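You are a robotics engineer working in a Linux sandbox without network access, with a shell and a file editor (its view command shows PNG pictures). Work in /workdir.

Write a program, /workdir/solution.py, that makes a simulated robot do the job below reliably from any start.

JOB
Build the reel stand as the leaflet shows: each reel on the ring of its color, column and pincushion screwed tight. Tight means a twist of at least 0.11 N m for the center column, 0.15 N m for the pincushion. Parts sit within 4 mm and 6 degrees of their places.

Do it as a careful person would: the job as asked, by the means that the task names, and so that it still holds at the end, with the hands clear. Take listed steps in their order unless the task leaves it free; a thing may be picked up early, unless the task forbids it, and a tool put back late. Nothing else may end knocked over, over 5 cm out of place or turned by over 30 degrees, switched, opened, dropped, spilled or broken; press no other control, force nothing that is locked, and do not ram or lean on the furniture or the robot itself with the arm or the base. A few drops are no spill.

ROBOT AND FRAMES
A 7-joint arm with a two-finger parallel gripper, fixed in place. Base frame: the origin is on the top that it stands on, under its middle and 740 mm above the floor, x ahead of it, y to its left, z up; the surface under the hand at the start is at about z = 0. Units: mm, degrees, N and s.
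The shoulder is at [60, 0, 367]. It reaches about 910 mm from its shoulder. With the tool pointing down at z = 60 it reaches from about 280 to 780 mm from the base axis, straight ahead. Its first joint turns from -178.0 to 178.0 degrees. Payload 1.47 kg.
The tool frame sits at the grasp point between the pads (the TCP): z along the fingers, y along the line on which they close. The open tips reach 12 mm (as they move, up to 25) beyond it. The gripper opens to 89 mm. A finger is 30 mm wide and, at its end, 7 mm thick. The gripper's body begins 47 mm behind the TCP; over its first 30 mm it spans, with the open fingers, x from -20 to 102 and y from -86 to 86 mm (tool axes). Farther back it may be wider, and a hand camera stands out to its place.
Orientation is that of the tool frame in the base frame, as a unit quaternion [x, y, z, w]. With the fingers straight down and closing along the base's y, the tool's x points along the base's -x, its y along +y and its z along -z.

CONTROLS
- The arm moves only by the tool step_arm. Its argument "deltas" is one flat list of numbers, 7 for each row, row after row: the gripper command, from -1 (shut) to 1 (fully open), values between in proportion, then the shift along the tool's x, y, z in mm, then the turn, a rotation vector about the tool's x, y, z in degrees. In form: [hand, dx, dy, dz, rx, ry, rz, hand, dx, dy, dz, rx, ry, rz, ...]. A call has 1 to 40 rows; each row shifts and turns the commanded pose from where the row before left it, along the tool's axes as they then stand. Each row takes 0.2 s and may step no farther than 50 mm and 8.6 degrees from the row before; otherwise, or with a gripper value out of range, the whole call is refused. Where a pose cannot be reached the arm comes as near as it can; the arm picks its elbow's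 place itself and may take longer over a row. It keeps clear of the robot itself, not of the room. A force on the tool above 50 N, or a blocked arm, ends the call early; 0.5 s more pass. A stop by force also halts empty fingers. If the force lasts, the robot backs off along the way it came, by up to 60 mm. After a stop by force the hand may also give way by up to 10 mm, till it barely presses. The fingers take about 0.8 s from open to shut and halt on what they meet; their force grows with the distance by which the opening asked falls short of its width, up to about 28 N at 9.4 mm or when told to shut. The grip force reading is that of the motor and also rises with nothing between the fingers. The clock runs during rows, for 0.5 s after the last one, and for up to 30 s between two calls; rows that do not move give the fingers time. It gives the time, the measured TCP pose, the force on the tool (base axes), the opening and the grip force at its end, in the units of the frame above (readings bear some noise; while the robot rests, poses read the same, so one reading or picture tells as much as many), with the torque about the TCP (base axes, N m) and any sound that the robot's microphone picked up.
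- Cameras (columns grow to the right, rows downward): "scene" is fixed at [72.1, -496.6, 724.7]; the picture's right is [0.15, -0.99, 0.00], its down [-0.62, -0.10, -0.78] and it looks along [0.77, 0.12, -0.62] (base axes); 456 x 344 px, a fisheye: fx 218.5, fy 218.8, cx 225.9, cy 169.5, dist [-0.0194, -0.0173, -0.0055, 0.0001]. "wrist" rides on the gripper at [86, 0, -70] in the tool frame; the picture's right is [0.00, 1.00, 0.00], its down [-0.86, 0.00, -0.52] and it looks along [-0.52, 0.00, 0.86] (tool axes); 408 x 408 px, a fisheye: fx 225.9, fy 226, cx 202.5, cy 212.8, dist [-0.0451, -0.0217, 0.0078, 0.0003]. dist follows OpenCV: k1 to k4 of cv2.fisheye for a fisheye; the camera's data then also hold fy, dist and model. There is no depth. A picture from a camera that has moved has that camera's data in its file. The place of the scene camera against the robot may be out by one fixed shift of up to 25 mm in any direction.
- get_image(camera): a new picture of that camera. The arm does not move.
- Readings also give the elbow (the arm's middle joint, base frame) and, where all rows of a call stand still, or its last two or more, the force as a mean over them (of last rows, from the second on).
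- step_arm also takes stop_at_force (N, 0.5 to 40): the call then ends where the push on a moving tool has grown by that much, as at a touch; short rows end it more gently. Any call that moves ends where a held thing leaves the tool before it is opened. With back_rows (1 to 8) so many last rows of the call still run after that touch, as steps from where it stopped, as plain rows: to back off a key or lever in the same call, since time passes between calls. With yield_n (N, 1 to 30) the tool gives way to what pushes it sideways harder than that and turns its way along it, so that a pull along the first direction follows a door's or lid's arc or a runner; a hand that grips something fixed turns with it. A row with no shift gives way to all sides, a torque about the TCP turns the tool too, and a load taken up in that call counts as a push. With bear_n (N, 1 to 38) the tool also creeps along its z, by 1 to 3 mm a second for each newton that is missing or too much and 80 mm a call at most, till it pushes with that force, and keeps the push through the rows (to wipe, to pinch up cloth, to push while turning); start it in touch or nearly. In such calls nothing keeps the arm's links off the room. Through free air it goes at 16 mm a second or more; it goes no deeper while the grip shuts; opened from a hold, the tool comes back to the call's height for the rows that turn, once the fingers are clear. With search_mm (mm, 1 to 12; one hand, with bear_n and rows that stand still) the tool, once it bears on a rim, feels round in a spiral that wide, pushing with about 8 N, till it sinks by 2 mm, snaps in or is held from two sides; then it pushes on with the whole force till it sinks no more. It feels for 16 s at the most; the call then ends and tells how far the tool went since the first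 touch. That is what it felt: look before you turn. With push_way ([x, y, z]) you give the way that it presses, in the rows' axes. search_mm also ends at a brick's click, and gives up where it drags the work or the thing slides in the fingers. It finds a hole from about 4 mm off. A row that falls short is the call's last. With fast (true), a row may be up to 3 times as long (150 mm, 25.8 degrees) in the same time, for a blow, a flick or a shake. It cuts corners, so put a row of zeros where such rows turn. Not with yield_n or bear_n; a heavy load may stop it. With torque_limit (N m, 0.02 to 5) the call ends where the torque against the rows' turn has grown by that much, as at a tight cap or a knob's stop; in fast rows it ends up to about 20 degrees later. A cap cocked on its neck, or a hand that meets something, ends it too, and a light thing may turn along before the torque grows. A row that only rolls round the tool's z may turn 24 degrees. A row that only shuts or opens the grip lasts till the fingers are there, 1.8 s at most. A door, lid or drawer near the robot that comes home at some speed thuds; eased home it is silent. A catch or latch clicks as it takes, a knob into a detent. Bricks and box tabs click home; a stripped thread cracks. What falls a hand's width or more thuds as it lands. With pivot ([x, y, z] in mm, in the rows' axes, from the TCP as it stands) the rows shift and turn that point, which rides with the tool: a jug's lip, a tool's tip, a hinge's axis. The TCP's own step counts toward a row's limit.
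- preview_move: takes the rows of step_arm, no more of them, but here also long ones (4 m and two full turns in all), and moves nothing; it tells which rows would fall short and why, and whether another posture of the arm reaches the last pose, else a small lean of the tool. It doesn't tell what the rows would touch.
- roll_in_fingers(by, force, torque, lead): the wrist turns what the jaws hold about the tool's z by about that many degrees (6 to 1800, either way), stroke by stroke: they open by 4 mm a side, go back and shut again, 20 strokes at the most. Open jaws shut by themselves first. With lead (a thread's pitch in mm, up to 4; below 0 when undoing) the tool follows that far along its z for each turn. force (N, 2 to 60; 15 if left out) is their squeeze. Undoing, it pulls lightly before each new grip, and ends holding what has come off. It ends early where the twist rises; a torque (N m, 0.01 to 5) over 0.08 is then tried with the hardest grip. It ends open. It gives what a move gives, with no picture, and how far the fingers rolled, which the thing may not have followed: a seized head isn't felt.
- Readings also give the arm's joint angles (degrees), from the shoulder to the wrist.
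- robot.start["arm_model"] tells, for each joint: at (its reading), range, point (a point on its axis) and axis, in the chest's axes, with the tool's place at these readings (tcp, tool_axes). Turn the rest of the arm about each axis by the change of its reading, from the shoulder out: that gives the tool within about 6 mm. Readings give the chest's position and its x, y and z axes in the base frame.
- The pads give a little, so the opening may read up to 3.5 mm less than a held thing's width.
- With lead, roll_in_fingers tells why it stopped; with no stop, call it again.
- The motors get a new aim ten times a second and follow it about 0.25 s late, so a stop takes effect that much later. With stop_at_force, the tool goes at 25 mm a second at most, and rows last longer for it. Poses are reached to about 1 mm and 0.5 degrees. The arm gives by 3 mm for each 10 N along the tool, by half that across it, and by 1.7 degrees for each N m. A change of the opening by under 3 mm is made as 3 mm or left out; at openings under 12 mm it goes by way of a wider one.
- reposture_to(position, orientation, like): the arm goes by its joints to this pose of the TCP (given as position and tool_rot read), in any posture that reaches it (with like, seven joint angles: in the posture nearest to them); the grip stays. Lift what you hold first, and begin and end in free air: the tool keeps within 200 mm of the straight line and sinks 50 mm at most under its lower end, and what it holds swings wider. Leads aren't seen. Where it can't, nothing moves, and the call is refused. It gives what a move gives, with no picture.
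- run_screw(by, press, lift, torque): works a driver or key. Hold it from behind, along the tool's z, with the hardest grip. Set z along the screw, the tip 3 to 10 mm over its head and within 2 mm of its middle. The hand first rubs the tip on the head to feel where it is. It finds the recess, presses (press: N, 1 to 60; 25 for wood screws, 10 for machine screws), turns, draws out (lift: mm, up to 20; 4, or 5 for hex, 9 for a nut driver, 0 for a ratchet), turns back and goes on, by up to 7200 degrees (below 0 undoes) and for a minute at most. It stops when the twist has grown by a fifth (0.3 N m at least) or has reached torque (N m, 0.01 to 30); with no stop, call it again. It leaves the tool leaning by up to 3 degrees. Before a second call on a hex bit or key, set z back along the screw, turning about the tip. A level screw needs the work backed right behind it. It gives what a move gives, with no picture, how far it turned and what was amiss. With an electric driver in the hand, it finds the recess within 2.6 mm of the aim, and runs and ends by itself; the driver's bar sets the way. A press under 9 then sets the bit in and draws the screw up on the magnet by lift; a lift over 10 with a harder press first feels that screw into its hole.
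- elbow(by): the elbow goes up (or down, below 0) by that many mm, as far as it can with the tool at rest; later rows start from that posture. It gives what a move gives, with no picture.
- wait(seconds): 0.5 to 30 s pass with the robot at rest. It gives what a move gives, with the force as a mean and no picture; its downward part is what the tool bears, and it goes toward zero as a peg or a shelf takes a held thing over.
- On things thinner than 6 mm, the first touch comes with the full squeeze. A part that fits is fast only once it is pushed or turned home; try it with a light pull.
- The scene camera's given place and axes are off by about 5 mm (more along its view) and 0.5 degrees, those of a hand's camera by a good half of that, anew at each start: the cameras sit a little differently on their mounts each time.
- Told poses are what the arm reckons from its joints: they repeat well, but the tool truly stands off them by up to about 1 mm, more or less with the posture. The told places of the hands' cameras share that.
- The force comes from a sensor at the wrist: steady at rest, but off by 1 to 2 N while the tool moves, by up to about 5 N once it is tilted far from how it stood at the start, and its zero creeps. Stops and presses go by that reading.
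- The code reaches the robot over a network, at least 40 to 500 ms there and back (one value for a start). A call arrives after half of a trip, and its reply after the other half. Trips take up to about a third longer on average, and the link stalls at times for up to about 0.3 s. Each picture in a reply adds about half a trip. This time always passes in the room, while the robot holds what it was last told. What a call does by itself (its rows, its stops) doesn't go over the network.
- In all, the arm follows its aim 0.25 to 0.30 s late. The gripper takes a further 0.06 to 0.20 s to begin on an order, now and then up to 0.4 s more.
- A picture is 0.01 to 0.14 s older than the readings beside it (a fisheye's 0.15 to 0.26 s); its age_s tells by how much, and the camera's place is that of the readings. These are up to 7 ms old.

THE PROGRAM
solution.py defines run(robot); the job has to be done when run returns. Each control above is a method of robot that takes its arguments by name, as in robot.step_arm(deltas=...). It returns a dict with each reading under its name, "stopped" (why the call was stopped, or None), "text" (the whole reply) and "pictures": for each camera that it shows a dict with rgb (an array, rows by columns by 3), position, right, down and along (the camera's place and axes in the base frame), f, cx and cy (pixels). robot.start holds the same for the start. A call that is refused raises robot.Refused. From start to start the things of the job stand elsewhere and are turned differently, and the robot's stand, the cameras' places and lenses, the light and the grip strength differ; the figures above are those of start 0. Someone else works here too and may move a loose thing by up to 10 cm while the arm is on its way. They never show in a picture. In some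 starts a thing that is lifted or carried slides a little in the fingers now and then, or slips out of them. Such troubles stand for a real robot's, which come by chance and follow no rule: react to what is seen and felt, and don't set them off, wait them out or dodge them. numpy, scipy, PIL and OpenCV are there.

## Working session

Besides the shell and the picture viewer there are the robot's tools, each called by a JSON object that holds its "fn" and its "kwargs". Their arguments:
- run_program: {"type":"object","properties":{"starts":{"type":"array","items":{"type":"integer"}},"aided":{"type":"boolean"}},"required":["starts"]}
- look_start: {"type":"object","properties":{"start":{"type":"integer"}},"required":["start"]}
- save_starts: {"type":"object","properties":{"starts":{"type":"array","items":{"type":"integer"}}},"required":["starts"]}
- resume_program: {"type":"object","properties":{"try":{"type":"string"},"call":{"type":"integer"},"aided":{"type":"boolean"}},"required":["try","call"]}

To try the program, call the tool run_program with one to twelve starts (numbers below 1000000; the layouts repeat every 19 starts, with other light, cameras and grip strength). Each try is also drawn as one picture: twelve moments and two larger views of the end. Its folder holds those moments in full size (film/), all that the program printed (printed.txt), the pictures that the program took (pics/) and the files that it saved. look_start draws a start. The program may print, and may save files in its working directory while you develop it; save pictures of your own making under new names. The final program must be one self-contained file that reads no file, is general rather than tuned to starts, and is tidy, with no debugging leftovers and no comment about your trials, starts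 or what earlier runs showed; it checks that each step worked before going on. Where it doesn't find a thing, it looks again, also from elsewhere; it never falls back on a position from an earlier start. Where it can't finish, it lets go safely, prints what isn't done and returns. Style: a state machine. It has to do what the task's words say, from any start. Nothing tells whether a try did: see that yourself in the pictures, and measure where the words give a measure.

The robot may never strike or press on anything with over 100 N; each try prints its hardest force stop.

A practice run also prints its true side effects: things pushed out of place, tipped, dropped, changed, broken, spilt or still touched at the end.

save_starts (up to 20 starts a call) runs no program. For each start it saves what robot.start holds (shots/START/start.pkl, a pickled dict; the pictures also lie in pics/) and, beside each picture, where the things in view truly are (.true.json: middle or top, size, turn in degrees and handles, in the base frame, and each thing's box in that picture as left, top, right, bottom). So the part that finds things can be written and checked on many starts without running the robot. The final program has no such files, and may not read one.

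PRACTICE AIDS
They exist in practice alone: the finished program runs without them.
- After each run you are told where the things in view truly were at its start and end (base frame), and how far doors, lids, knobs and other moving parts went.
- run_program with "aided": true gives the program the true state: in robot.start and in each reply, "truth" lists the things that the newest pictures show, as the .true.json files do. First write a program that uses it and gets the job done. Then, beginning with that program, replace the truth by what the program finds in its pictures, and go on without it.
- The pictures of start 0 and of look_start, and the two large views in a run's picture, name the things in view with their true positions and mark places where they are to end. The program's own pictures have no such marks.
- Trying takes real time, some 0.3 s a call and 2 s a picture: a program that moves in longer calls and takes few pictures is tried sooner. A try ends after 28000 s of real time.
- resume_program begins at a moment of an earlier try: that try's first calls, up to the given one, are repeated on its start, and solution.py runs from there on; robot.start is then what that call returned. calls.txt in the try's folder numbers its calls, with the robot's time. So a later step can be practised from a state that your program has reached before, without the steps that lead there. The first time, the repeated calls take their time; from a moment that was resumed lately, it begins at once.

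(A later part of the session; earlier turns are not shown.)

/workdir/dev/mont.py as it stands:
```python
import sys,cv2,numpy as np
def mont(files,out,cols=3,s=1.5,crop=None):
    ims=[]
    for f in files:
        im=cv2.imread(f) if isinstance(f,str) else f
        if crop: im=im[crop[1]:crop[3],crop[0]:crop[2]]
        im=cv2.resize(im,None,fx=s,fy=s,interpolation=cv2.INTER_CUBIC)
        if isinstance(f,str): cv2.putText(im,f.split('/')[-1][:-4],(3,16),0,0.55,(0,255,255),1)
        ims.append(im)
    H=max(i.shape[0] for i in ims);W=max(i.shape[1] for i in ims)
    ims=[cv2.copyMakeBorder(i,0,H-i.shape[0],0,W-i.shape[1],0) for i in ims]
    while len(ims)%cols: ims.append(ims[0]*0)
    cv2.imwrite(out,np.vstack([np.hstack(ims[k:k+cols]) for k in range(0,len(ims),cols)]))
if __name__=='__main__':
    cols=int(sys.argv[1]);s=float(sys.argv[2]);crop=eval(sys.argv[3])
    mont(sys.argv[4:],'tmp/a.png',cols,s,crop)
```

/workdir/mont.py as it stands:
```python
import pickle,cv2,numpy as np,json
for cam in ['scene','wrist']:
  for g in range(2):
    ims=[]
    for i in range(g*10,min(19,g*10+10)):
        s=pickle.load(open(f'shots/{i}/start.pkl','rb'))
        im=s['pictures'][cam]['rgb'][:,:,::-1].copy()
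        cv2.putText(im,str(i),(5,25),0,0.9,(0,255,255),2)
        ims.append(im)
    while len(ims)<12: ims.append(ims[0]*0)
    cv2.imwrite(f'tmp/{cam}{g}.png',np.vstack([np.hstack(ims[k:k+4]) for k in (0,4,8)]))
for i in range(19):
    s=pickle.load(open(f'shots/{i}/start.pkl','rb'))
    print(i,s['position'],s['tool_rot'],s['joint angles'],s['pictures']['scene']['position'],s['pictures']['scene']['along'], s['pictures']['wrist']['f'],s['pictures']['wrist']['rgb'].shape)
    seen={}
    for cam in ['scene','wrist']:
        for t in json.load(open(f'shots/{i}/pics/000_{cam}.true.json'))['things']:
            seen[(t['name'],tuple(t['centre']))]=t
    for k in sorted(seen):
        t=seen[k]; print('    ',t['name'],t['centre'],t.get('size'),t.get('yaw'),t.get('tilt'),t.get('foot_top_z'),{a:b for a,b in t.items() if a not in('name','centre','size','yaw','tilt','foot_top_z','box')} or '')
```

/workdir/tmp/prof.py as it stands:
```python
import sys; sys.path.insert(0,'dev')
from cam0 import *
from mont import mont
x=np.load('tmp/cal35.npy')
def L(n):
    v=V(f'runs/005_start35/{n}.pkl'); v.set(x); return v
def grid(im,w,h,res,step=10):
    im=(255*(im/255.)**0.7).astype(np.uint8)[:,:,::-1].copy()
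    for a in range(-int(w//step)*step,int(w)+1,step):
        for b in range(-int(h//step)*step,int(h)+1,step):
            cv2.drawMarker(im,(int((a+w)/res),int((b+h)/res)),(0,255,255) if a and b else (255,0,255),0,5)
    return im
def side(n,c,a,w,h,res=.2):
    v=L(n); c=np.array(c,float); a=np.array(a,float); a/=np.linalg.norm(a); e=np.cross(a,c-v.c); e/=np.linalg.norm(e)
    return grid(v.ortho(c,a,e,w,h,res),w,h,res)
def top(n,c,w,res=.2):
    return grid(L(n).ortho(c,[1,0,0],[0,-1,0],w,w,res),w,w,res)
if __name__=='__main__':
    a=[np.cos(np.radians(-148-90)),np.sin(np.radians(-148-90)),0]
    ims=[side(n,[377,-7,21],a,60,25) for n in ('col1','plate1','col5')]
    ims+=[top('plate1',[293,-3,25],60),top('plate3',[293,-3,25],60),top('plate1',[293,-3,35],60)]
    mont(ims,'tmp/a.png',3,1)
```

```bash
cd /workdir; cat tmp/all.txt | cut -c1-220 | head -330
```

```text
0 [-35.3, -473.2, 311.0] [-0.003, 1.0, 0.001, -0.001] [-99.9, 3.4, -1.5, 115.6, -0.1, 61.0, 78.3] [  72.1 -496.6  724.7] [ 0.7715  0.1203 -0.6248] 225.9 (408, 408, 3)
     brass rod [332.0, -134.0, 52.0] [6.0, 6.0, 87.0] 91.0 0 [8.0, 95.0] 
     center column [406.0, -541.0, 13.0] [27.0, 26.0, 90.0] 12.0 90 [-6.0, 32.0] 
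     cotton reel [166.0, -140.0, 23.0] [35.0, 33.0, 46.0] 74.0 0 [0.0, 46.0] 
     cotton reel [260.0, -130.0, 31.0] [35.0, 33.0, 46.0] 16.0 0 [8.0, 54.0] 
     cotton reel [267.0, -272.0, 31.0] [35.0, 33.0, 46.0] -14.0 0 [8.0, 54.0] 
     pincushion [253.0, -590.0, 31.0] [56.0, 56.0, 45.0] 85.0 0 [8.0, 53.0] 
     stand foot [280.0, -420.0, 21.0] [172.0, 172.0, 41.0] -90.0 0 [0.0, 41.0] 
     thimble [220.0, -653.0, 19.0] [20.0, 19.0, 22.0] 85.0 0 [8.0, 31.0] 
     top plate [288.0, -709.0, 26.0] [108.0, 106.0, 18.0] -95.0 0 [17.0, 35.0] 
1 [461.1, -39.2, 266.5] [0.0, 1.0, 0.0, 0.0] [79.3, -43.4, -75.2, 133.1, -45.6, 68.3, -150.1] [ 45.1 486.7 717.7] [-0.1731 -0.4639 -0.8688] 225.9 (408, 408, 3)
     brass rod [629.0, 162.0, 52.0] [6.0, 6.0, 87.0] 45.0 0 [8.0, 95.0] 
     brass rod [665.0, 198.0, 52.0] [6.0, 6.0, 87.0] 45.0 0 [8.0, 95.0] 
     brass rod [700.0, 233.0, 52.0] [6.0, 6.0, 87.0] 45.0 0 [8.0, 95.0] 
     center column [363.0, -216.0, 13.0] [27.0, 26.0, 90.0] 138.0 90 [0.0, 26.0] 
     cotton reel [641.0, 364.0, 23.0] [35.0, 33.0, 46.0] 175.0 0 [0.0, 46.0] 
     cotton reel [708.0, 319.0, 27.0] [35.0, 33.0, 46.0] 179.0 14 [-2.0, 55.0] 
     cotton reel [755.0, 211.0, 23.0] [35.0, 33.0, 46.0] -109.0 0 [0.0, 46.0] 
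     pincushion [311.0, -4.0, 31.0] [56.0, 56.0, 45.0] 54.0 0 [8.0, 53.0] 
     reel board [636.0, 226.0, 16.0] [190.0, 150.0, 32.0] -135.0 0 [0.0, 32.0] 
     stand foot [467.0, 71.0, 21.0] [172.0, 172.0, 41.0] -135.0 0 [0.0, 41.0] 
     stand leaflet [466.0, -309.0, 133.0] [420.0, 193.0, 265.0] -136.0 0 [0.0, 265.0] 
     thimble [251.0, -41.0, 19.0] [20.0, 19.0, 22.0] 54.0 0 [8.0, 31.0] 
     top parts board [307.0, -87.0, 9.0] [220.0, 180.0, 17.0] -126.0 0 [0.0, 17.0] 
     top plate [280.0, -124.0, 26.0] [108.0, 106.0, 18.0] -126.0 0 [17.0, 35.0] 
2 [533.5, 29.9, 252.1] [0.001, 1.0, 0.0, 0.001] [-72.4, 41.9, 87.6, 119.6, -46.5, 66.9, -143.1] [  51.  -471.9  577.5] [ 0.0367  0.9838 -0.1757] 225.9 (408, 408, 3)
     brass rod [453.0, 57.0, 52.0] [6.0, 6.0, 87.0] 45.0 0 [8.0, 95.0] 
     brass rod [488.0, 92.0, 52.0] [6.0, 6.0, 87.0] 45.0 0 [8.0, 95.0] 
     brass rod [523.0, 127.0, 52.0] [6.0, 6.0, 87.0] 45.0 0 [8.0, 95.0] 
     center column [241.0, -294.0, 13.0] [27.0, 26.0, 90.0] 126.0 90 [0.0, 27.0] 
     cotton reel [317.0, 103.0, 23.0] [35.0, 33.0, 46.0] 135.0 0 [0.0, 46.0] 
     cotton reel [513.0, 246.0, 23.0] [35.0, 33.0, 46.0] 37.0 0 [0.0, 46.0] 
     cotton reel [572.0, 203.0, 23.0] [35.0, 33.0, 46.0] 173.0 0 [0.0, 46.0] 
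     grey cardigan [639.0, 363.0, 28.0] None None None None {'corners': [[539.0, 369.0, 6.0], [624.0, 258.0, 3.0], [710.0, 338.0, 8.0], [605.0, 451.0, 36.0]], 'top_z': 92.0, 'own_corners': [[697.0, 410.0, 3.0], [633.0, 2
     pincushion [150.0, -129.0, 31.0] [56.0, 56.0, 45.0] 48.0 0 [8.0, 53.0] 
     reel board [460.0, 120.0, 16.0] [190.0, 150.0, 32.0] -135.0 0 [0.0, 32.0] 
     small neck band [635.0, 69.0, 2.0] None None None None {'corners': [[672.0, 152.0, 1.0], [554.0, 37.0, 1.0], [603.0, -11.0, 2.0], [719.0, 105.0, 1.0]], 'top_z': 3.0, 'own_corners': [[554.0, 37.0, 1.0], [600.0, -10.0
     stand foot [290.0, -35.0, 21.0] [172.0, 172.0, 41.0] -135.0 0 [0.0, 41.0] 
     thimble [86.0, -159.0, 19.0] [20.0, 19.0, 22.0] 48.0 0 [8.0, 31.0] 
     top plate [105.0, -245.0, 26.0] [108.0, 106.0, 18.0] -132.0 0 [17.0, 35.0] 
3 [441.3, 140.4, 343.8] [0.0, 1.0, 0.001, 0.0] [95.7, -34.2, -63.3, 125.8, -31.5, 73.7, -133.3] [243.5 484.3 586.4] [ 0.8253 -0.5487  0.1335] 225.9 (408, 408, 3)
     brass rod [540.0, 121.0, 52.0] [6.0, 6.0, 87.0] 41.0 0 [8.0, 95.0] 
     brass rod [578.0, 154.0, 52.0] [6.0, 6.0, 87.0] 41.0 0 [8.0, 95.0] 
     brass rod [615.0, 187.0, 52.0] [6.0, 6.0, 87.0] 41.0 0 [8.0, 95.0] 
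     center column [321.0, -119.0, 21.0] [27.0, 26.0, 90.0] 174.0 90 [8.0, 34.0] 
     cotton reel [460.0, 271.0, 23.0] [35.0, 33.0, 46.0] 23.0 0 [0.0, 46.0] 
     cotton reel [506.0, 337.0, 23.0] [35.0, 33.0, 46.0] 56.0 0 [0.0, 46.0] 
     cotton reel [508.0, 155.0, 31.0] [35.0, 33.0, 46.0] -27.0 0 [8.0, 54.0] 
     pincushion [223.0, -67.0, 31.0] [56.0, 56.0, 45.0] 45.0 0 [8.0, 53.0] 
     reel board [551.0, 184.0, 16.0] [190.0, 150.0, 32.0] -139.0 0 [0.0, 32.0] 
     small neck band [705.0, 139.0, 2.0] None None None None {'corners': [[743.0, 222.0, 1.0], [625.0, 108.0, 1.0], [673.0, 60.0, 2.0], [790.0, 176.0, 1.0]], 'top_z': 3.0, 'own_corners': [[625.0, 108.0, 1.0], [671.0, 61.
     stand foot [361.0, 35.0, 21.0] [172.0, 172.0, 41.0] -135.0 0 [0.0, 41.0] 
     thimble [158.0, -94.0, 19.0] [20.0, 19.0, 22.0] 45.0 0 [8.0, 31.0] 
     top plate [173.0, -180.0, 26.0] [108.0, 106.0, 18.0] -135.0 0 [17.0, 35.0] 
4 [167.4, -332.1, 266.8] [0.0, 1.0, 0.001, 0.0] [-76.5, -18.9, 4.3, 146.5, 1.7, 52.5, 106.5] [  57.4 -475.2  570.4] [ 0.2585  0.8672 -0.4255] 225.9 (408, 408, 3)
     brass rod [518.0, -337.0, 52.0] [6.0, 6.0, 87.0] -1.0 0 [8.0, 95.0] 
     brass rod [568.0, -337.0, 52.0] [6.0, 6.0, 87.0] -1.0 0 [8.0, 95.0] 
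     brass rod [618.0, -338.0, 52.0] [6.0, 6.0, 87.0] -1.0 0 [8.0, 95.0] 
     center column [158.0, -410.0, 13.0] [27.0, 26.0, 90.0] -63.0 90 [-5.0, 31.0] 
     cotton reel [456.0, -268.0, 23.0] [35.0, 33.0, 46.0] -23.0 0 [0.0, 46.0] 
     cotton reel [601.0, -181.0, 23.0] [35.0, 33.0, 46.0] 60.0 0 [0.0, 46.0] 
     cotton reel [693.0, -283.0, 17.0] [35.0, 33.0, 46.0] 98.0 90 [-7.0, 40.0] 
     orange shorts [-195.0, -225.0, 42.0] None None None None {'corners': [[-129.0, -158.0, 5.0], [-255.0, -158.0, 24.0], [-260.0, -296.0, 2.0], [-142.0, -299.0, 17.0]], 'top_z': 136.0, 'own_corners': [[-167.0, -177.0, 1
     pincushion [170.0, -248.0, 31.0] [56.0, 56.0, 45.0] 2.0 0 [8.0, 53.0] 
     stand foot [330.0, -280.0, 21.0] [172.0, 172.0, 41.0] 180.0 0 [0.0, 41.0] 
     stand leaflet [125.0, -539.0, 133.0] [420.0, 193.0, 265.0] -180.0 0 [0.0, 265.0] 
     thimble [104.0, -223.0, 19.0] [20.0, 19.0, 22.0] 2.0 0 [8.0, 31.0] 
     top parts board [101.0, -295.0, 9.0] [220.0, 180.0, 17.0] -178.0 0 [0.0, 17.0] 
     top plate [56.0, -296.0, 26.0] [108.0, 106.0, 18.0] -178.0 0 [17.0, 35.0] 
5 [461.0, -39.9, 282.9] [0.0, 1.0, 0.0, 0.001] [75.6, -38.6, -72.0, 132.3, -40.0, 67.4, -153.9] [ 216.8 -485.   558.5] [-0.1109  0.5273 -0.8424] 225.9 (408, 408, 3)
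     brass rod [488.0, 21.0, 52.0] [6.0, 6.0, 87.0] 45.0 0 [8.0, 95.0] 
     brass rod [523.0, 56.0, 52.0] [6.0, 6.0, 87.0] 45.0 0 [8.0, 95.0] 
     brass rod [559.0, 92.0, 52.0] [6.0, 6.0, 87.0] 45.0 0 [8.0, 95.0] 
     center column [231.0, -381.0, 13.0] [27.0, 26.0, 90.0] -70.0 90 [0.0, 27.0] 
     cotton reel [418.0, 141.0, 27.0] [35.0, 33.0, 46.0] 162.0 15 [-1.0, 55.0] 
     cotton reel [585.0, 188.0, 23.0] [35.0, 33.0, 46.0] 85.0 0 [0.0, 46.0] 
     cotton reel [625.0, 46.0, 19.0] [35.0, 33.0, 46.0] -127.0 85 [-7.0, 44.0] 
     pincushion [187.0, -173.0, 31.0] [56.0, 56.0, 45.0] 45.0 0 [8.0, 53.0] 
     reel board [495.0, 85.0, 16.0] [190.0, 150.0, 32.0] -135.0 0 [0.0, 32.0] 
     small neck band [671.0, 33.0, 2.0] None None None None {'corners': [[708.0, 116.0, 1.0], [590.0, 2.0, 1.0], [639.0, -47.0, 2.0], [755.0, 70.0, 1.0]], 'top_z': 3.0, 'own_corners': [[590.0, 2.0, 1.0], [636.0, -46.0, 1
     stand foot [325.0, -71.0, 21.0] [172.0, 172.0, 41.0] -135.0 0 [0.0, 41.0] 
     top plate [138.0, -286.0, 26.0] [108.0, 106.0, 18.0] -135.0 0 [17.0, 35.0] 
6 [148.5, -399.5, 348.7] [0.0, 1.0, 0.0, 0.0] [-82.8, -12.3, 4.9, 126.4, 1.2, 65.9, 101.5] [397.5 498.3 714.2] [-0.087  -0.0599 -0.9944] 225.9 (408, 408, 3)
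     brass rod [660.0, -330.0, 52.0] [6.0, 6.0, 87.0] 0.0 0 [8.0, 95.0] 
     center column [221.0, -413.0, 13.0] [27.0, 26.0, 90.0] -74.0 90 [0.0, 26.0] 
     cotton reel [527.0, -196.0, 23.0] [35.0, 33.0, 46.0] 165.0 0 [0.0, 46.0] 
     cotton reel [748.0, -276.0, 23.0] [35.0, 33.0, 46.0] -179.0 0 [0.0, 46.0] 
     cotton reel [748.0, -171.0, 23.0] [35.0, 33.0, 46.0] 149.0 0 [0.0, 46.0] 
     pincushion [207.0, -243.0, 31.0] [56.0, 56.0, 45.0] -1.0 0 [8.0, 53.0] 
     stand foot [380.0, -280.0, 21.0] [172.0, 172.0, 41.0] 180.0 0 [0.0, 41.0] 
     stand leaflet [194.0, -556.0, 133.0] [420.0, 193.0, 265.0] 177.0 0 [0.0, 265.0] 
     thimble [142.0, -216.0, 19.0] [20.0, 19.0, 22.0] -1.0 0 [8.0, 31.0] 
     top parts board [137.0, -287.0, 9.0] [220.0, 180.0, 17.0] 179.0 0 [0.0, 17.0] 
     top plate [92.0, -287.0, 26.0] [108.0, 106.0, 18.0] 179.0 0 [17.0, 35.0] 
7 [432.4, 313.7, 297.8] [0.0, 1.0, 0.0, 0.0] [31.6, 4.9, 8.7, 116.1, -0.9, 59.0, -139.2] [ 234.4 -475.5  579.7] [ 0.5028  0.8589 -0.0973] 225.9 (408, 408, 3)
     brass rod [572.0, 82.0, 52.0] [6.0, 6.0, 87.0] 49.0 0 [8.0, 95.0] 
     brass rod [605.0, 120.0, 52.0] [6.0, 6.0, 87.0] 49.0 0 [8.0, 95.0] 
     brass rod [638.0, 157.0, 52.0] [6.0, 6.0, 87.0] 49.0 0 [8.0, 95.0] 
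     cotton reel [444.0, 94.0, 27.0] [35.0, 33.0, 46.0] -108.0 54 [-4.0, 58.0] 
     cotton reel [492.0, 226.0, 23.0] [35.0, 33.0, 46.0] 15.0 0 [0.0, 46.0] 
     cotton reel [557.0, 309.0, 23.0] [35.0, 33.0, 46.0] 83.0 0 [0.0, 46.0] 
     grey cardigan [745.0, 399.0, 28.0] None None None None {'corners': [[645.0, 404.0, 6.0], [731.0, 293.0, 3.0], [816.0, 373.0, 8.0], [711.0, 487.0, 36.0]], 'top_z': 92.0, 'own_corners': [[803.0, 445.0, 3.0], [739.0, 2
     pincushion [258.0, -103.0, 31.0] [56.0, 56.0, 45.0] 45.0 0 [8.0, 53.0] 
     reel board [575.0, 146.0, 16.0] [190.0, 150.0, 32.0] -131.0 0 [0.0, 32.0] 
     stand foot [396.0, 0.0, 21.0] [172.0, 172.0, 41.0] -135.0 0 [0.0, 41.0] 
     thimble [193.0, -129.0, 19.0] [20.0, 19.0, 22.0] 45.0 0 [8.0, 31.0] 
     top plate [209.0, -216.0, 26.0] [108.0, 106.0, 18.0] -135.0 0 [17.0, 35.0] 
8 [475.8, 61.7, 352.7] [0.0, 1.0, -0.001, 0.0] [90.2, -35.9, -67.2, 121.7, -33.8, 76.6, -143.6] [  72.  -483.4  575.1] [ 0.7701  0.5824 -0.2603] 225.9 (408, 408, 3)
     brass rod [554.0, -337.0, 52.0] [6.0, 6.0, 87.0] 2.0 0 [8.0, 95.0] 
     brass rod [604.0, -335.0, 52.0] [6.0, 6.0, 87.0] 2.0 0 [8.0, 95.0] 
     brass rod [654.0, -333.0, 52.0] [6.0, 6.0, 87.0] 2.0 0 [8.0, 95.0] 
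     center column [194.0, -341.0, 21.0] [27.0, 26.0, 90.0] -98.0 90 [8.0, 34.0] 
     cotton reel [552.0, -197.0, 23.0] [35.0, 33.0, 46.0] 149.0 0 [0.0, 46.0] 
     cotton reel [704.0, -184.0, 23.0] [35.0, 33.0, 46.0] 28.0 0 [0.0, 46.0] 
     cotton reel [732.0, -305.0, 17.0] [35.0, 33.0, 46.0] 103.0 90 [-5.0, 38.0] 
     pincushion [208.0, -257.0, 31.0] [56.0, 56.0, 45.0] 2.0 0 [8.0, 53.0] 
     thimble [142.0, -233.0, 19.0] [20.0, 19.0, 22.0] 2.0 0 [8.0, 31.0] 
     top plate [95.0, -306.0, 26.0] [108.0, 106.0, 18.0] -178.0 0 [17.0, 35.0] 
9 [328.2, -397.4, 295.7] [0.0, 1.0, 0.0, 0.0] [-54.1, 3.7, -1.9, 117.9, 0.1, 58.4, 123.9] [413.7 481.3 725.8] [ 0.4795 -0.6539 -0.5852] 225.9 (408, 408, 3)
     brass rod [510.0, -330.0, 52.0] [6.0, 6.0, 87.0] 0.0 0 [8.0, 95.0] 
     brass rod [560.0, -330.0, 52.0] [6.0, 6.0, 87.0] 0.0 0 [8.0, 95.0] 
     brass rod [610.0, -330.0, 52.0] [6.0, 6.0, 87.0] 0.0 0 [8.0, 95.0] 
     center column [173.0, -398.0, 19.0] [27.0, 26.0, 90.0] -131.0 82 [0.0, 39.0] 
     cotton reel [512.0, -174.0, 17.0] [35.0, 33.0, 46.0] 4.0 90 [-5.0, 38.0] 
     cotton reel [581.0, -247.0, 31.0] [35.0, 33.0, 46.0] 173.0 0 [8.0, 54.0] 
     cotton reel [646.0, -287.0, 31.0] [35.0, 33.0, 46.0] 20.0 0 [8.0, 54.0] 
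     pincushion [160.0, -255.0, 31.0] [56.0, 56.0, 45.0] 0.0 0 [8.0, 53.0] 
     reel board [560.0, -290.0, 16.0] [190.0, 150.0, 32.0] -180.0 0 [0.0, 32.0] 
     small neck band [647.0, -450.0, 2.0] None None None None {'corners': [[733.0, -418.0, 1.0], [568.0, -415.0, 1.0], [568.0, -484.0, 2.0], [733.0, -484.0, 1.0]], 'top_z': 3.0, 'own_corners': [[568.0, -415.0, 1.0], [567
     stand foot [330.0, -280.0, 21.0] [172.0, 172.0, 41.0] 180.0 0 [0.0, 41.0] 
     stand leaflet [58.0, -559.0, 133.0] [420.0, 193.0, 265.0] 178.0 0 [0.0, 265.0] 
     thimble [95.0, -228.0, 19.0] [20.0, 19.0, 22.0] 0.0 0 [8.0, 31.0] 
     top parts board [90.0, -300.0, 9.0] [220.0, 180.0, 17.0] 180.0 0 [0.0, 17.0] 
     top plate [45.0, -300.0, 26.0] [108.0, 106.0, 18.0] 180.0 0 [17.0, 35.0] 
10 [477.4, 63.4, 331.0] [0.0, 1.0, 0.0, 0.0] [91.4, -35.6, -70.0, 124.0, -34.9, 73.2, -143.1] [ 231.4 -495.4  556.7] [ 0.3992  0.1613 -0.9026] 225.9 (408, 408, 3)
     brass rod [560.0, -330.0, 52.0] [6.0, 6.0, 87.0] 0.0 0 [8.0, 95.0] 
     brass rod [610.0, -330.0, 52.0] [6.0, 6.0, 87.0] 0.0 0 [8.0, 95.0] 
     brass rod [660.0, -330.0, 52.0] [6.0, 6.0, 87.0] 0.0 0 [8.0, 95.0] 
     center column [250.0, -405.0, 13.0] [27.0, 26.0, 90.0] -44.0 90 [-5.0, 31.0] 
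     cotton reel [491.0, -398.0, 17.0] [35.0, 33.0, 46.0] 101.0 90 [0.0, 33.0] 
     cotton reel [627.0, -263.0, 31.0] [35.0, 33.0, 46.0] 111.0 0 [8.0, 54.0] 
     cotton reel [747.0, -308.0, 23.0] [35.0, 33.0, 46.0] 13.0 0 [0.0, 46.0] 
     pincushion [214.0, -245.0, 31.0] [56.0, 56.0, 45.0] -3.0 0 [8.0, 53.0] 
     thimble [151.0, -215.0, 19.0] [20.0, 19.0, 22.0] -3.0 0 [8.0, 31.0] 
     top plate [97.0, -284.0, 26.0] [108.0, 106.0, 18.0] 177.0 0 [17.0, 35.0] 
11 [436.6, -153.5, 333.4] [0.0, 1.0, 0.0, 0.0] [-59.3, -14.9, 34.4, 128.6, 9.3, 64.0, 150.1] [238.7 487.5 565. ] [ 0.6554 -0.4371 -0.6159] 225.9 (408, 408, 3)
     brass rod [523.0, 127.0, 52.0] [6.0, 6.0, 87.0] 45.0 0 [8.0, 95.0] 
     brass rod [559.0, 162.0, 52.0] [6.0, 6.0, 87.0] 45.0 0 [8.0, 95.0] 
     brass rod [594.0, 198.0, 52.0] [6.0, 6.0, 87.0] 45.0 0 [8.0, 95.0] 
     center column [215.0, -265.0, 21.0] [27.0, 26.0, 90.0] 172.0 90 [6.0, 36.0] 
     cotton reel [469.0, 266.0, 26.0] [35.0, 33.0, 46.0] 178.0 15 [-2.0, 55.0] 
     cotton reel [511.0, 185.0, 31.0] [35.0, 33.0, 46.0] 62.0 0 [8.0, 54.0] 
     cotton reel [681.0, 168.0, 19.0] [35.0, 33.0, 46.0] -108.0 84 [-5.0, 43.0] 
     pincushion [214.0, -54.0, 31.0] [56.0, 56.0, 45.0] 53.0 0 [8.0, 53.0] 
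     stand foot [361.0, 35.0, 21.0] [172.0, 172.0, 41.0] -135.0 0 [0.0, 41.0] 
     stand leaflet [364.0, -331.0, 133.0] [420.0, 193.0, 265.0] -137.0 0 [0.0, 265.0] 
     thimble [153.0, -89.0, 19.0] [20.0, 19.0, 22.0] 53.0 0 [8.0, 31.0] 
     top parts board [207.0, -137.0, 9.0] [220.0, 180.0, 17.0] -127.0 0 [0.0, 17.0] 
     top plate [180.0, -173.0, 26.0] [108.0, 106.0, 18.0] -127.0 0 [17.0, 35.0] 
12 [514.6, -142.8, 248.7] [-0.001, 1.0, 0.0, 0.0] [-123.3, -62.5, 84.4, 117.3, 63.0, 82.2, 119.9] [ 222.9 -475.1  568.9] [ 0.1028  0.8721 -0.4785] 225.9 (408, 408, 3)
     brass rod [460.0, -330.0, 52.0] [6.0, 6.0, 87.0] 0.0 0 [8.0, 95.0] 
     brass rod [510.0, -330.0, 52.0] [6.0, 6.0, 87.0] 0.0 0 [8.0, 95.0] 
     brass rod [560.0, -330.0, 52.0] [6.0, 6.0, 87.0] 0.0 0 [8.0, 95.0] 
     center column [249.0, -407.0, 13.0] [27.0, 26.0, 90.0] -89.0 90 [0.0, 26.0] 
     cotton reel [436.0, -186.0, 17.0] [35.0, 33.0, 46.0] -171.0 90 [0.0, 33.0] 
     cotton reel [504.0, -276.0, 31.0] [35.0, 33.0, 46.0] -132.0 0 [8.0, 54.0] 
     cotton reel [511.0, -172.0, 23.0] [35.0, 33.0, 46.0] 178.0 0 [0.0, 46.0] 
     grey cardigan [809.0, -245.0, 28.0] None None None None {'corners': [[742.0, -170.0, 6.0], [724.0, -309.0, 3.0], [841.0, -313.0, 8.0], [847.0, -159.0, 36.0]], 'top_z': 92.0, 'own_corners': [[883.0, -253.0, 3.0], [73
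     pincushion [115.0, -265.0, 31.0] [56.0, 56.0, 45.0] -1.0 0 [8.0, 53.0] 
     reel board [510.0, -290.0, 16.0] [190.0, 150.0, 32.0] -180.0 0 [0.0, 32.0] 
     small neck band [597.0, -450.0, 2.0] None None None None {'corners': [[683.0, -418.0, 1.0], [518.0, -415.0, 1.0], [518.0, -484.0, 2.0], [683.0, -484.0, 1.0]], 'top_z': 3.0, 'own_corners': [[518.0, -415.0, 1.0], [517
     stand foot [280.0, -280.0, 21.0] [172.0, 172.0, 41.0] 180.0 0 [0.0, 41.0] 
     thimble [50.0, -237.0, 19.0] [20.0, 19.0, 22.0] -1.0 0 [8.0, 31.0] 
     top plate [-1.0, -308.0, 26.0] [108.0, 106.0, 18.0] 179.0 0 [17.0, 35.0] 
13 [352.6, -276.5, 328.2] [0.0, 1.0, 0.0, 0.0] [-50.0, -12.8, 6.2, 130.2, 1.5, 62.5, 135.3] [420.8 486.1 728.7] [ 0.7284 -0.4853 -0.4837] 225.9 (408, 408, 3)
     brass rod [560.0, -330.0, 52.0] [6.0, 6.0, 87.0] 0.0 0 [8.0, 95.0] 
     brass rod [610.0, -330.0, 52.0] [6.0, 6.0, 87.0] 0.0 0 [8.0, 95.0] 
     brass rod [660.0, -330.0, 52.0] [6.0, 6.0, 87.0] 0.0 0 [8.0, 95.0] 
     center column [209.0, -357.0, 21.0] [27.0, 26.0, 90.0] 176.0 79 [0.0, 43.0] 
     cotton reel [486.0, -224.0, 17.0] [35.0, 33.0, 46.0] 90.0 90 [-7.0, 40.0] 
     cotton reel [651.0, -189.0, 23.0] [35.0, 33.0, 46.0] 113.0 0 [0.0, 46.0] 
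     cotton reel [725.0, -255.0, 23.0] [35.0, 33.0, 46.0] 148.0 0 [0.0, 46.0] 
     pincushion [208.0, -221.0, 31.0] [56.0, 56.0, 45.0] 8.0 0 [8.0, 53.0] 
     reel board [610.0, -290.0, 16.0] [190.0, 150.0, 32.0] 180.0 0 [0.0, 32.0] 
     stand foot [380.0, -280.0, 21.0] [172.0, 172.0, 41.0] -180.0 0 [0.0, 41.0] 
     stand leaflet [122.0, -523.0, 133.0] [420.0, 193.0, 265.0] -177.0 0 [0.0, 265.0] 
     thimble [140.0, -203.0, 19.0] [20.0, 19.0, 22.0] 8.0 0 [8.0, 31.0] 
     top parts board [145.0, -275.0, 9.0] [220.0, 180.0, 17.0] -172.0 0 [0.0, 17.0] 
     top plate [101.0, -282.0, 26.0] [108.0, 106.0, 18.0] -172.0 0 [17.0, 35.0] 
14 [276.8, 242.0, 276.1] [0.0, 1.0, 0.0, 0.0] [40.9, -25.3, 7.0, 149.9, 3.6, 55.3, -134.9] [239.6 503.1 562. ] [ 0.6857  0.1077 -0.7198] 225.9 (408, 408, 3)
     brass rod [280.0, 410.0, 52.0] [6.0, 6.0, 87.0] 90.0 0 [8.0, 95.0] 
     brass rod [280.0, 460.0, 52.0] [6.0, 6.0, 87.0] 90.0 0 [8.0, 95.0] 
     brass rod [280.0, 510.0, 52.0] [6.0, 6.0, 87.0] 90.0 0 [8.0, 95.0] 
     center column [373.0, -11.0, 13.0] [27.0, 26.0, 90.0] 144.0 90 [-5.0, 31.0] 
     cotton reel [174.0, 466.0, 31.0] [35.0, 33.0, 46.0] -152.0 0 [8.0, 54.0] 
     cotton reel [215.0, 584.0, 17.0] [35.0, 33.0, 46.0] -173.0 90 [-7.0, 40.0] 
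     cotton reel [241.0, 390.0, 31.0] [35.0, 33.0, 46.0] -136.0 0 [8.0, 54.0] 
     pincushion [357.0, 86.0, 28.0] [56.0, 56.0, 45.0] 11.0 40 [-12.0, 68.0] 
     reel board [240.0, 460.0, 16.0] [190.0, 150.0, 32.0] -90.0 0 [0.0, 32.0] 
     small neck band [400.0, 548.0, 2.0] None None None None {'corners': [[368.0, 633.0, 1.0], [365.0, 468.0, 1.0], [434.0, 469.0, 2.0], [434.0, 633.0, 1.0]], 'top_z': 3.0, 'own_corners': [[365.0, 468.0, 1.0], [431.0, 46
     stand foot [230.0, 230.0, 21.0] [172.0, 172.0, 41.0] -90.0 0 [0.0, 41.0] 
     stand leaflet [505.0, -8.0, 133.0] [420.0, 193.0, 265.0] -94.0 0 [0.0, 265.0] 
     thimble [178.0, -5.0, 19.0] [20.0, 19.0, 22.0] 90.0 0 [8.0, 31.0] 
     top parts board [250.0, -10.0, 9.0] [220.0, 180.0, 17.0] -90.0 0 [0.0, 17.0] 
     top plate [250.0, -55.0, 26.0] [108.0, 106.0, 18.0] -90.0 0 [17.0, 35.0] 
15 [393.1, 122.6, 354.2] [-0.002, 1.0, -0.001, 0.001] [73.9, -34.5, -44.3, 134.1, -24.5, 73.6, -137.7] [ 70.3 507.9 564. ] [ 0.7106  0.2791 -0.6459] 225.9 (408, 408, 3)
     brass rod [330.0, 460.0, 52.0] [6.0, 6.0, 87.0] 90.0 0 [8.0, 95.0] 
     brass rod [330.0, 510.0, 52.0] [6.0, 6.0, 87.0] 90.0 0 [8.0, 95.0] 
     brass rod [330.0, 560.0, 52.0] [6.0, 6.0, 87.0] 90.0 0 [8.0, 95.0] 
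     center column [307.0, 180.0, 15.0] [27.0, 26.0, 90.0] -68.0 99 [-9.0, 39.0] 
     cotton reel [182.0, 650.0, 23.0] [35.0, 33.0, 46.0] 127.0 0 [0.0, 46.0] 
     cotton reel [196.0, 491.0, 27.0] [35.0, 33.0, 46.0] 125.0 16 [-2.0, 55.0] 
     cotton reel [345.0, 380.0, 17.0] [35.0, 33.0, 46.0] 18.0 90 [0.0, 33.0] 
     pincushion [250.0, 113.0, 31.0] [56.0, 56.0, 45.0] 87.0 0 [8.0, 53.0] 
     stand foot [280.0, 280.0, 21.0] [172.0, 172.0, 41.0] -90.0 0 [0.0, 41.0] 
     stand leaflet [539.0, 42.0, 133.0] [420.0, 193.0, 265.0] -83.0 0 [0.0, 265.0] 
     thimble [219.0, 50.0, 19.0] [20.0, 19.0, 22.0] 87.0 0 [8.0, 31.0] 
     top parts board [291.0, 41.0, 9.0] [220.0, 180.0, 17.0] -93.0 0 [0.0, 17.0] 
     top plate [288.0, -4.0, 26.0] [108.0, 106.0, 18.0] -93.0 0 [17.0, 35.0] 
16 [371.4, 291.2, 267.7] [-0.001, 1.0, 0.0, 0.0] [36.7, -4.1, 6.3, 131.8, 0.6, 52.2, -137.4] [ 63.7 642.  718.8] [ 0.4795 -0.2805 -0.8315] 225.9 (408, 408, 3)
     brass rod [330.0, 460.0, 52.0] [6.0, 6.0, 87.0] 90.0 0 [8.0, 95.0] 
     brass rod [330.0, 510.0, 52.0] [6.0, 6.0, 87.0] 90.0 0 [8.0, 95.0] 
     brass rod [330.0, 560.0, 52.0] [6.0, 6.0, 87.0] 90.0 0 [8.0, 95.0] 
     center column [377.0, -7.0, 21.0] [27.0, 26.0, 90.0] -148.0 90 [6.0, 36.0] 
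     cotton reel [210.0, 386.0, 17.0] [35.0, 33.0, 46.0] 172.0 90 [0.0, 33.0] 
     cotton reel [232.0, 499.0, 31.0] [35.0, 33.0, 46.0] 123.0 0 [8.0, 54.0] 
     cotton reel [257.0, 640.0, 23.0] [35.0, 33.0, 46.0] 167.0 0 [0.0, 46.0] 
     pincushion [245.0, 111.0, 31.0] [56.0, 56.0, 45.0] 92.0 0 [8.0, 53.0] 
     reel board [290.0, 510.0, 16.0] [190.0, 150.0, 32.0] -90.0 0 [0.0, 32.0] 
     small neck band [450.0, 598.0, 2.0] None None None None {'corners': [[418.0, 683.0, 1.0], [415.0, 518.0, 1.0], [484.0, 519.0, 2.0], [484.0, 683.0, 1.0]], 'top_z': 3.0, 'own_corners': [[415.0, 518.0, 1.0], [481.0, 51
     stand foot [280.0, 280.0, 21.0] [172.0, 172.0, 41.0] -90.0 0 [0.0, 41.0] 
     stand leaflet [567.0, 49.0, 133.0] [420.0, 193.0, 265.0] -91.0 0 [0.0, 265.0] 
     thimble [219.0, 45.0, 19.0] [20.0, 19.0, 22.0] 92.0 0 [8.0, 31.0] 
     top parts board [292.0, 42.0, 9.0] [220.0, 180.0, 17.0] -88.0 0 [0.0, 17.0] 
     top plate [293.0, -3.0, 26.0] [108.0, 106.0, 18.0] -88.0 0 [17.0, 35.0] 
17 [399.5, 158.9, 273.8] [0.0, 1.0, 0.0, 0.0] [72.4, -20.5, -45.2, 140.7, -17.6, 55.3, -140.7] [221.1 621.8 586.4] [ 0.0385 -0.99    0.1357] 225.9 (408, 408, 3)
     brass rod [557.0, 82.0, 52.0] [6.0, 6.0, 87.0] 36.0 0 [8.0, 95.0] 
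     brass rod [597.0, 111.0, 52.0] [6.0, 6.0, 87.0] 36.0 0 [8.0, 95.0] 
     brass rod [637.0, 141.0, 52.0] [6.0, 6.0, 87.0] 36.0 0 [8.0, 95.0] 
     center column [294.0, -239.0, 21.0] [27.0, 26.0, 90.0] 30.0 90 [8.0, 34.0] 
     cotton reel [530.0, 266.0, 23.0] [35.0, 33.0, 46.0] 151.0 0 [0.0, 46.0] 
     cotton reel [541.0, 191.0, 31.0] [35.0, 33.0, 46.0] 71.0 0 [8.0, 54.0] 
     cotton reel [691.0, 173.0, 27.0] [35.0, 33.0, 46.0] 65.0 16 [-2.0, 56.0] 
     pincushion [264.0, -103.0, 31.0] [56.0, 56.0, 45.0] 35.0 0 [8.0, 53.0] 
     reel board [573.0, 143.0, 16.0] [190.0, 150.0, 32.0] -144.0 0 [0.0, 32.0] 
     small neck band [741.0, 104.0, 2.0] None None None None {'corners': [[778.0, 187.0, 1.0], [660.0, 73.0, 1.0], [709.0, 24.0, 2.0], [825.0, 140.0, 1.0]], 'top_z': 3.0, 'own_corners': [[660.0, 73.0, 1.0], [706.0, 25.0,
     stand foot [396.0, 0.0, 21.0] [172.0, 172.0, 41.0] -135.0 0 [0.0, 41.0] 
     thimble [196.0, -119.0, 19.0] [20.0, 19.0, 22.0] 35.0 0 [8.0, 31.0] 
     top plate [196.0, -206.0, 26.0] [108.0, 106.0, 18.0] -145.0 0 [17.0, 35.0] 
18 [500.7, -185.4, 278.7] [0.0, 1.0, 0.0, 0.0] [-11.7, 4.7, -11.3, 119.8, 1.1, 55.6, 156.3] [ 221.1 -475.8  567.4] [ 0.0376  0.8483 -0.5282] 225.9 (408, 408, 3)
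     brass rod [579.0, -342.0, 52.0] [6.0, 6.0, 87.0] 6.0 0 [8.0, 95.0] 
     brass rod [629.0, -337.0, 52.0] [6.0, 6.0, 87.0] 6.0 0 [8.0, 95.0] 
     brass rod [678.0, -332.0, 52.0] [6.0, 6.0, 87.0] 6.0 0 [8.0, 95.0] 
     center column [183.0, -367.0, 21.0] [27.0, 26.0, 90.0] 4.0 90 [8.0, 34.0] 
     cotton reel [511.0, -336.0, 23.0] [35.0, 33.0, 46.0] -88.0 0 [0.0, 46.0] 
     cotton reel [621.0, -226.0, 31.0] [35.0, 33.0, 46.0] -75.0 0 [8.0, 54.0] 
     cotton reel [708.0, -278.0, 31.0] [35.0, 33.0, 46.0] -140.0 0 [8.0, 54.0] 
     pincushion [206.0, -263.0, 31.0] [56.0, 56.0, 45.0] 4.0 0 [8.0, 53.0] 
     reel board [625.0, -297.0, 16.0] [190.0, 150.0, 32.0] -174.0 0 [0.0, 32.0] 
     small neck band [697.0, -450.0, 2.0] None None None None {'corners': [[783.0, -418.0, 1.0], [618.0, -415.0, 1.0], [618.0, -484.0, 2.0], [783.0, -484.0, 1.0]], 'top_z': 3.0, 'own_corners': [[618.0, -415.0, 1.0], [617
     stand foot [380.0, -280.0, 21.0] [172.0, 172.0, 41.0] 180.0 0 [0.0, 41.0] 
     thimble [139.0, -240.0, 19.0] [20.0, 19.0, 22.0] 4.0 0 [8.0, 31.0] 
     top plate [94.0, -315.0, 26.0] [108.0, 106.0, 18.0] -176.0 0 [17.0, 35.0] 
```

```bash
cd /workdir; ls runs/005_start35 runs/008_start35 runs/009_start35 runs/010_start35 runs/011_start35 runs/003_start16 | tr '\n' ' '; cat tmp/cal.py; cat tmp/tri.py; python3 dev/mont.py 4 1.0 None $(for i in 0 1 2 3 4 5 6 7 8 9 10 11 12 13 14 15; do echo shots/$i/pics/*wrist.png; done)
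```

```text
runs/003_start16: calls.txt film film.png leaf0.pkl leaf0.png leaf1.pkl leaf1.png leaf2.pkl leaf2.png leaf3.pkl leaf3.png leaf4.pkl leaf4.png leaf5.pkl leaf5.png obj0.pkl obj0.png obj1.pkl obj1.png obj2.pkl obj2.png obj3.pkl obj3.png obj4.pkl obj4.png obj5.pkl obj5.png obj6.pkl obj6.png pics printed.txt solution.py  runs/005_start35: calls.txt col0.pkl col0.png col1.pkl col1.png col2.pkl col2.png col3.pkl col3.png col4.pkl col4.png col5.pkl col5.png film film.png foot0.pkl foot0.png foot1.pkl foot1.png foot2.pkl foot2.png foot3.pkl foot3.png foot4.pkl foot4.png foot5.pkl foot5.png foot6.pkl foot6.png foot7.pkl foot7.png foot8.pkl foot8.png foot9.pkl foot9.png grip-0.5.pkl grip-0.5.png grip-0.8.pkl grip-0.8.png grip-1.pkl grip-1.png grip0.2.pkl grip0.2.png grip0.5.pkl grip0.5.png grip0.pkl grip0.png grip1.pkl grip1.png lreel0.pkl lreel0.png lreel1.pkl lreel1.png lreel2.pkl lreel2.png lreel3.pkl lreel3.png lreel4.pkl lreel4.png lreel5.pkl lreel5.png pics pin0.pkl pin0.png pin1.pkl pin1.png pin2.pkl pin2.png pin3.pkl pin3.png pin4.pkl pin4.png pin5.pkl pin5.png plate0.pkl plate0.png plate1.pkl plate1.png plate2.pkl plate2.png plate3.pkl plate3.png plate4.pkl plate4.png plate5.pkl plate5.png printed.txt reel0.pkl reel0.png reel1.pkl reel1.png reel2.pkl reel2.png reel3.pkl reel3.png reel4.pkl reel4.png reel5.pkl reel5.png rod0.pkl rod0.png rod1.pkl rod1.png rod2.pkl rod2.png rod3.pkl rod3.png rod4.pkl rod4.png rod5.pkl rod5.png solution.py thim0.pkl thim0.png thim1.pkl thim1.png thim2.pkl thim2.png thim3.pkl thim3.png thim4.pkl thim4.png thim5.pkl thim5.png  runs/008_start35: 00_upcol.pkl 00_upcol.png 01_upcol2.pkl 01_upcol2.png 02_setcol.pkl 02_setcol.png 03_stood.pkl 03_stood.png 04_above.pkl 04_above.png 05_held.pkl 05_held.png 06_overstud.pkl 06_overstud.png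 07_onstud.pkl 07_onstud.png 08_rolled.pkl 08_rolled.png 09_rolled.pkl 09_rolled.png 10_rolled.pkl 10_rolled.png 11_rolled.pkl 11_rolled.png calls.txt film film.png pics printed.txt solution.py  runs/009_start35: 00_prerod.pkl 00_prerod.png 01_griprod.pkl 01_griprod.png 02_heldrod.pkl 02_heldrod.png 03_overhole.pkl 03_overhole.png 04_inhole.pkl 04_inhole.png 05_pushed.pkl 05_pushed.png 06_released.pkl 06_released.png 07_prerod.pkl 07_prerod.png 08_griprod.pkl 08_griprod.png 09_heldrod.pkl 09_heldrod.png 10_overhole.pkl 10_overhole.png 11_inhole.pkl 11_inhole.png 12_pushed.pkl 12_pushed.png 13_released.pkl 13_released.png 14_prerod.pkl 14_prerod.png 15_griprod.pkl 15_griprod.png 16_heldrod.pkl 16_heldrod.png 17_overhole.pkl 17_overhole.png 18_inhole.pkl 18_inhole.png 19_searched.pkl 19_searched.png 20_pushed.pkl 20_pushed.png 21_released.pkl 21_released.png calls.txt film film.png pics printed.txt solution.py  runs/010_start35: 00_prerod.pkl 00_prerod.png 01_griprod.pkl 01_griprod.png 02_heldrod.pkl 02_heldrod.png 03_overrod.pkl 03_overrod.png 04_inrod.pkl 04_inrod.png 05_releasedrod.pkl 05_releasedrod.png 06_prerod.pkl 06_prerod.png 07_griprod.pkl 07_griprod.png 08_heldrod.pkl 08_heldrod.png 09_overrod.pkl 09_overrod.png 10_inrod.pkl 10_inrod.png 11_releasedrod.pkl 11_releasedrod.png 12_prerod.pkl 12_prerod.png 13_griprod.pkl 13_griprod.png 14_heldrod.pkl 14_heldrod.png 15_overrod.pkl 15_overrod.png 16_inrod.pkl 16_inrod.png 17_releasedrod.pkl 17_releasedrod.png 18_prered.pkl 18_prered.png 19_gripred.pkl 19_gripred.png 20_heldred.pkl 20_heldred.png 21_overred.pkl 21_overred.png 22_inred.pkl 22_inred.png 23_releasedred.pkl 23_releasedred.png 24_preblue.pkl 24_preblue.png 25_gripblue.pkl 25_gripblue.png 26_heldblue.pkl 26_heldblue.png 27_overblue.pkl 27_overblue.png 28_inblue.pkl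 28_inblue.png 29_releasedblue.pkl 29_releasedblue.png 30_prethimble.pkl 30_prethimble.png 31_gripthimble.pkl 31_gripthimble.png 32_heldthimble.pkl 32_heldthimble.png 33_overthimble.pkl 33_overthimble.png 34_inthimble.pkl 34_inthimble.png 35_releasedthimble.pkl 35_releasedthimble.png 36_stand.pkl 36_stand.png 37_stand.pkl 37_stand.png 38_stand.pkl 38_stand.png calls.txt film film.png pics printed.txt solution.py  runs/011_start35: 00_col.pkl 00_col.png 01_colback.pkl 01_colback.png 02_col.pkl 02_col.png 03_preplate.pkl 03_preplate.png 04_gripplate.pkl 04_gripplate.png 05_heldplate.pkl 05_heldplate.png 06_overplate.pkl 06_overplate.png 07_overplate.pkl 07_overplate.png 08_inplate.pkl 08_inplate.png 09_relplate.pkl 09_relplate.png 10_prepin.pkl 10_prepin.png 11_grippin.pkl 11_grippin.png 12_heldpin.pkl 12_heldpin.png 13_overpin.pkl 13_overpin.png 14_inpin.pkl 14_inpin.png 15_rolled.pkl 15_rolled.png 16_rolled.pkl 16_rolled.png 17_rolled.pkl 17_rolled.png 18_pin.pkl 18_pin.png 19_pin.pkl 19_pin.png 20_pin.pkl 20_pin.png 21_base.pkl 21_base.png 22_base.pkl 22_base.png 23_base.pkl 23_base.png 24_base.pkl 24_base.png 25_base.pkl 25_base.png 26_base.pkl 26_base.png 27_base.pkl 27_base.png 28_base.pkl 28_base.png calls.txt film film.png pics printed.txt solution.py import sys; sys.path.insert(0,'dev')
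from cam0 import *
vs=[V(f'runs/005_start35/foot{k}.pkl') for k in range(10)]
ZF=26
t=np.linspace(0,2*np.pi,48,endpoint=False); C=np.stack([np.cos(t),np.sin(t),0*t],1)
def centres(x): 
    a=np.radians(x[9]+np.array([0,120,240])); return np.stack([x[6]+x[10]*np.cos(a),x[7]+x[10]*np.sin(a),x[8]+0*a],1)
x=np.array([0,0,0,0,0,0,280,280,24,0,41,22.,1,0,0])
for it in range(6):
    obs=[]
    for i,v in enumerate(vs):
        v.set(x)
        for k,c in enumerate(centres(x)):
            P=c+x[11]*C; uv=v.proj(P); n=v.proj(P+C*.1)-uv; tg=np.roll(uv,1,0)-np.roll(uv,-1,0); nn=np.stack([tg[:,1],-tg[:,0]],1); nn/=np.linalg.norm(nn,axis=1)[:,None]; nn*=np.sign((nn*n).sum(1))[:,None]
            s=np.arange(-8,8.01,.25) if it<3 else np.arange(-3,3.01,.25)
            pr=v.samp(uv[:,None]+s[None,:,None]*nn[:,None]); ch=[1,0,2][k]; sc=pr[...,ch]*1.5-pr.sum(-1)*.5
            g=np.maximum(0,-(sc[:,4:]-sc[:,:-4])); j=g.argmax(1); ss=s[2:-2]
            w=g*(np.abs(ss[None]-ss[j][:,None])<1.6); off=(w*ss).sum(1)/(w.sum(1)+1e-9)
            ok=g.max(1)>12
            obs.append((i,k,ok,uv+off[:,None]*nn,nn))
    def res(x,parts=False):
        out=[]
        for v in vs: v.set(x)
        cs=centres(x)
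        for i,k,ok,uv,nn in obs:
            p=vs[i].proj(cs[k]+x[11]*C); 
            out.append(((p-uv)*nn).sum(1)[ok])
        return out if parts else np.concatenate(out+[x[12:],[(x[8]-ZF)*50]])
    x=least_squares(res,x,loss='soft_l1',f_scale=.3).x; r=res(x); print(x,np.sqrt(np.mean(r**2)),np.median(abs(r)))
for (i,k,ok,uv,nn),r in zip(obs,res(x,True)):
    s=np.linalg.lstsq(np.c_[nn[ok],np.ones(ok.sum())],r,rcond=None)[0]; print(i,k,s,end=' ' if k<2 else '\n')
np.save('tmp/cal35.npy',x)
import sys; sys.path.insert(0,'tmp')
from prof import *
def dark(names,P,r=5):
    P=np.array(P,float)
    for it in range(3):
        A=np.zeros((3,3));b=np.zeros(3);rs=[]
        for n in names:
            v=L(n); im=v.ortho(P,[1,0,0],[0,1,0],r+2,r+2,.2).astype(float).sum(-1)
            X,Y=np.meshgrid(np.arange(-r-2,r+2,.2),np.arange(-r-2,r+2,.2))
            lo,hi=im.min(),np.median(im[np.hypot(X,Y)>r+1]); w=np.clip((hi-im)/(hi-lo)*2.5-.75,0,1)*(np.hypot(X,Y)<r+2)
            Q=P+[(w*X).sum()/w.sum(),(w*Y).sum()/w.sum(),0]; d=Q-v.c; d/=np.linalg.norm(d); M=np.eye(3)-np.outer(d,d); A+=M;b+=M@v.c; rs.append(np.sqrt(w.sum()*.04/np.pi))
        P=np.linalg.solve(A,b)
    print(P,np.array(rs))
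dark([f'plate{k}' for k in range(6)],[293,-3,35])
dark([f'reel{k}' for k in range(6)],[232,499,54])
for a in (2,122,242): dark([f'plate{k}' for k in range(6)],[293+41*np.cos(np.radians(a)),-3+41*np.sin(np.radians(a)),23])
dark([f'foot{k}' for k in range(10)],[321,280,26])
ims=[top('plate1',[293,-3,23],60),top('plate3',[293,-3,23],60),top('plate1',[293,-3,35],60)]
ims+=[top('foot1',[280,280,26],90,.3),top('foot3',[280,280,41],90,.3),top('pin1',[245,111,35],40,.133)]
mont(ims,'tmp/a.png',3,1)
ims=[side(n,c,[0,0,1],30,30,.15) for n,c in [('thim1',[219,45,19]),('thim3',[219,45,19]),('pin3',[219,45,19]),('plate5',[219,45,19]),('thim1',[245,111,31]),('plate1',[245,111,31]),('foot1',[245,111,31]),('foot7',[245,111,31]),('lreel1',[232,499,31]),('rod1',[232,499,31])]]
a=[np.cos(np.radians(82)),np.sin(np.radians(82)),0]
ims+=[side(n,[210,386,16.5],a,30,30,.15) for n in('lreel3','lreel5')]
mont(ims,'tmp/b.png',4,1)
```

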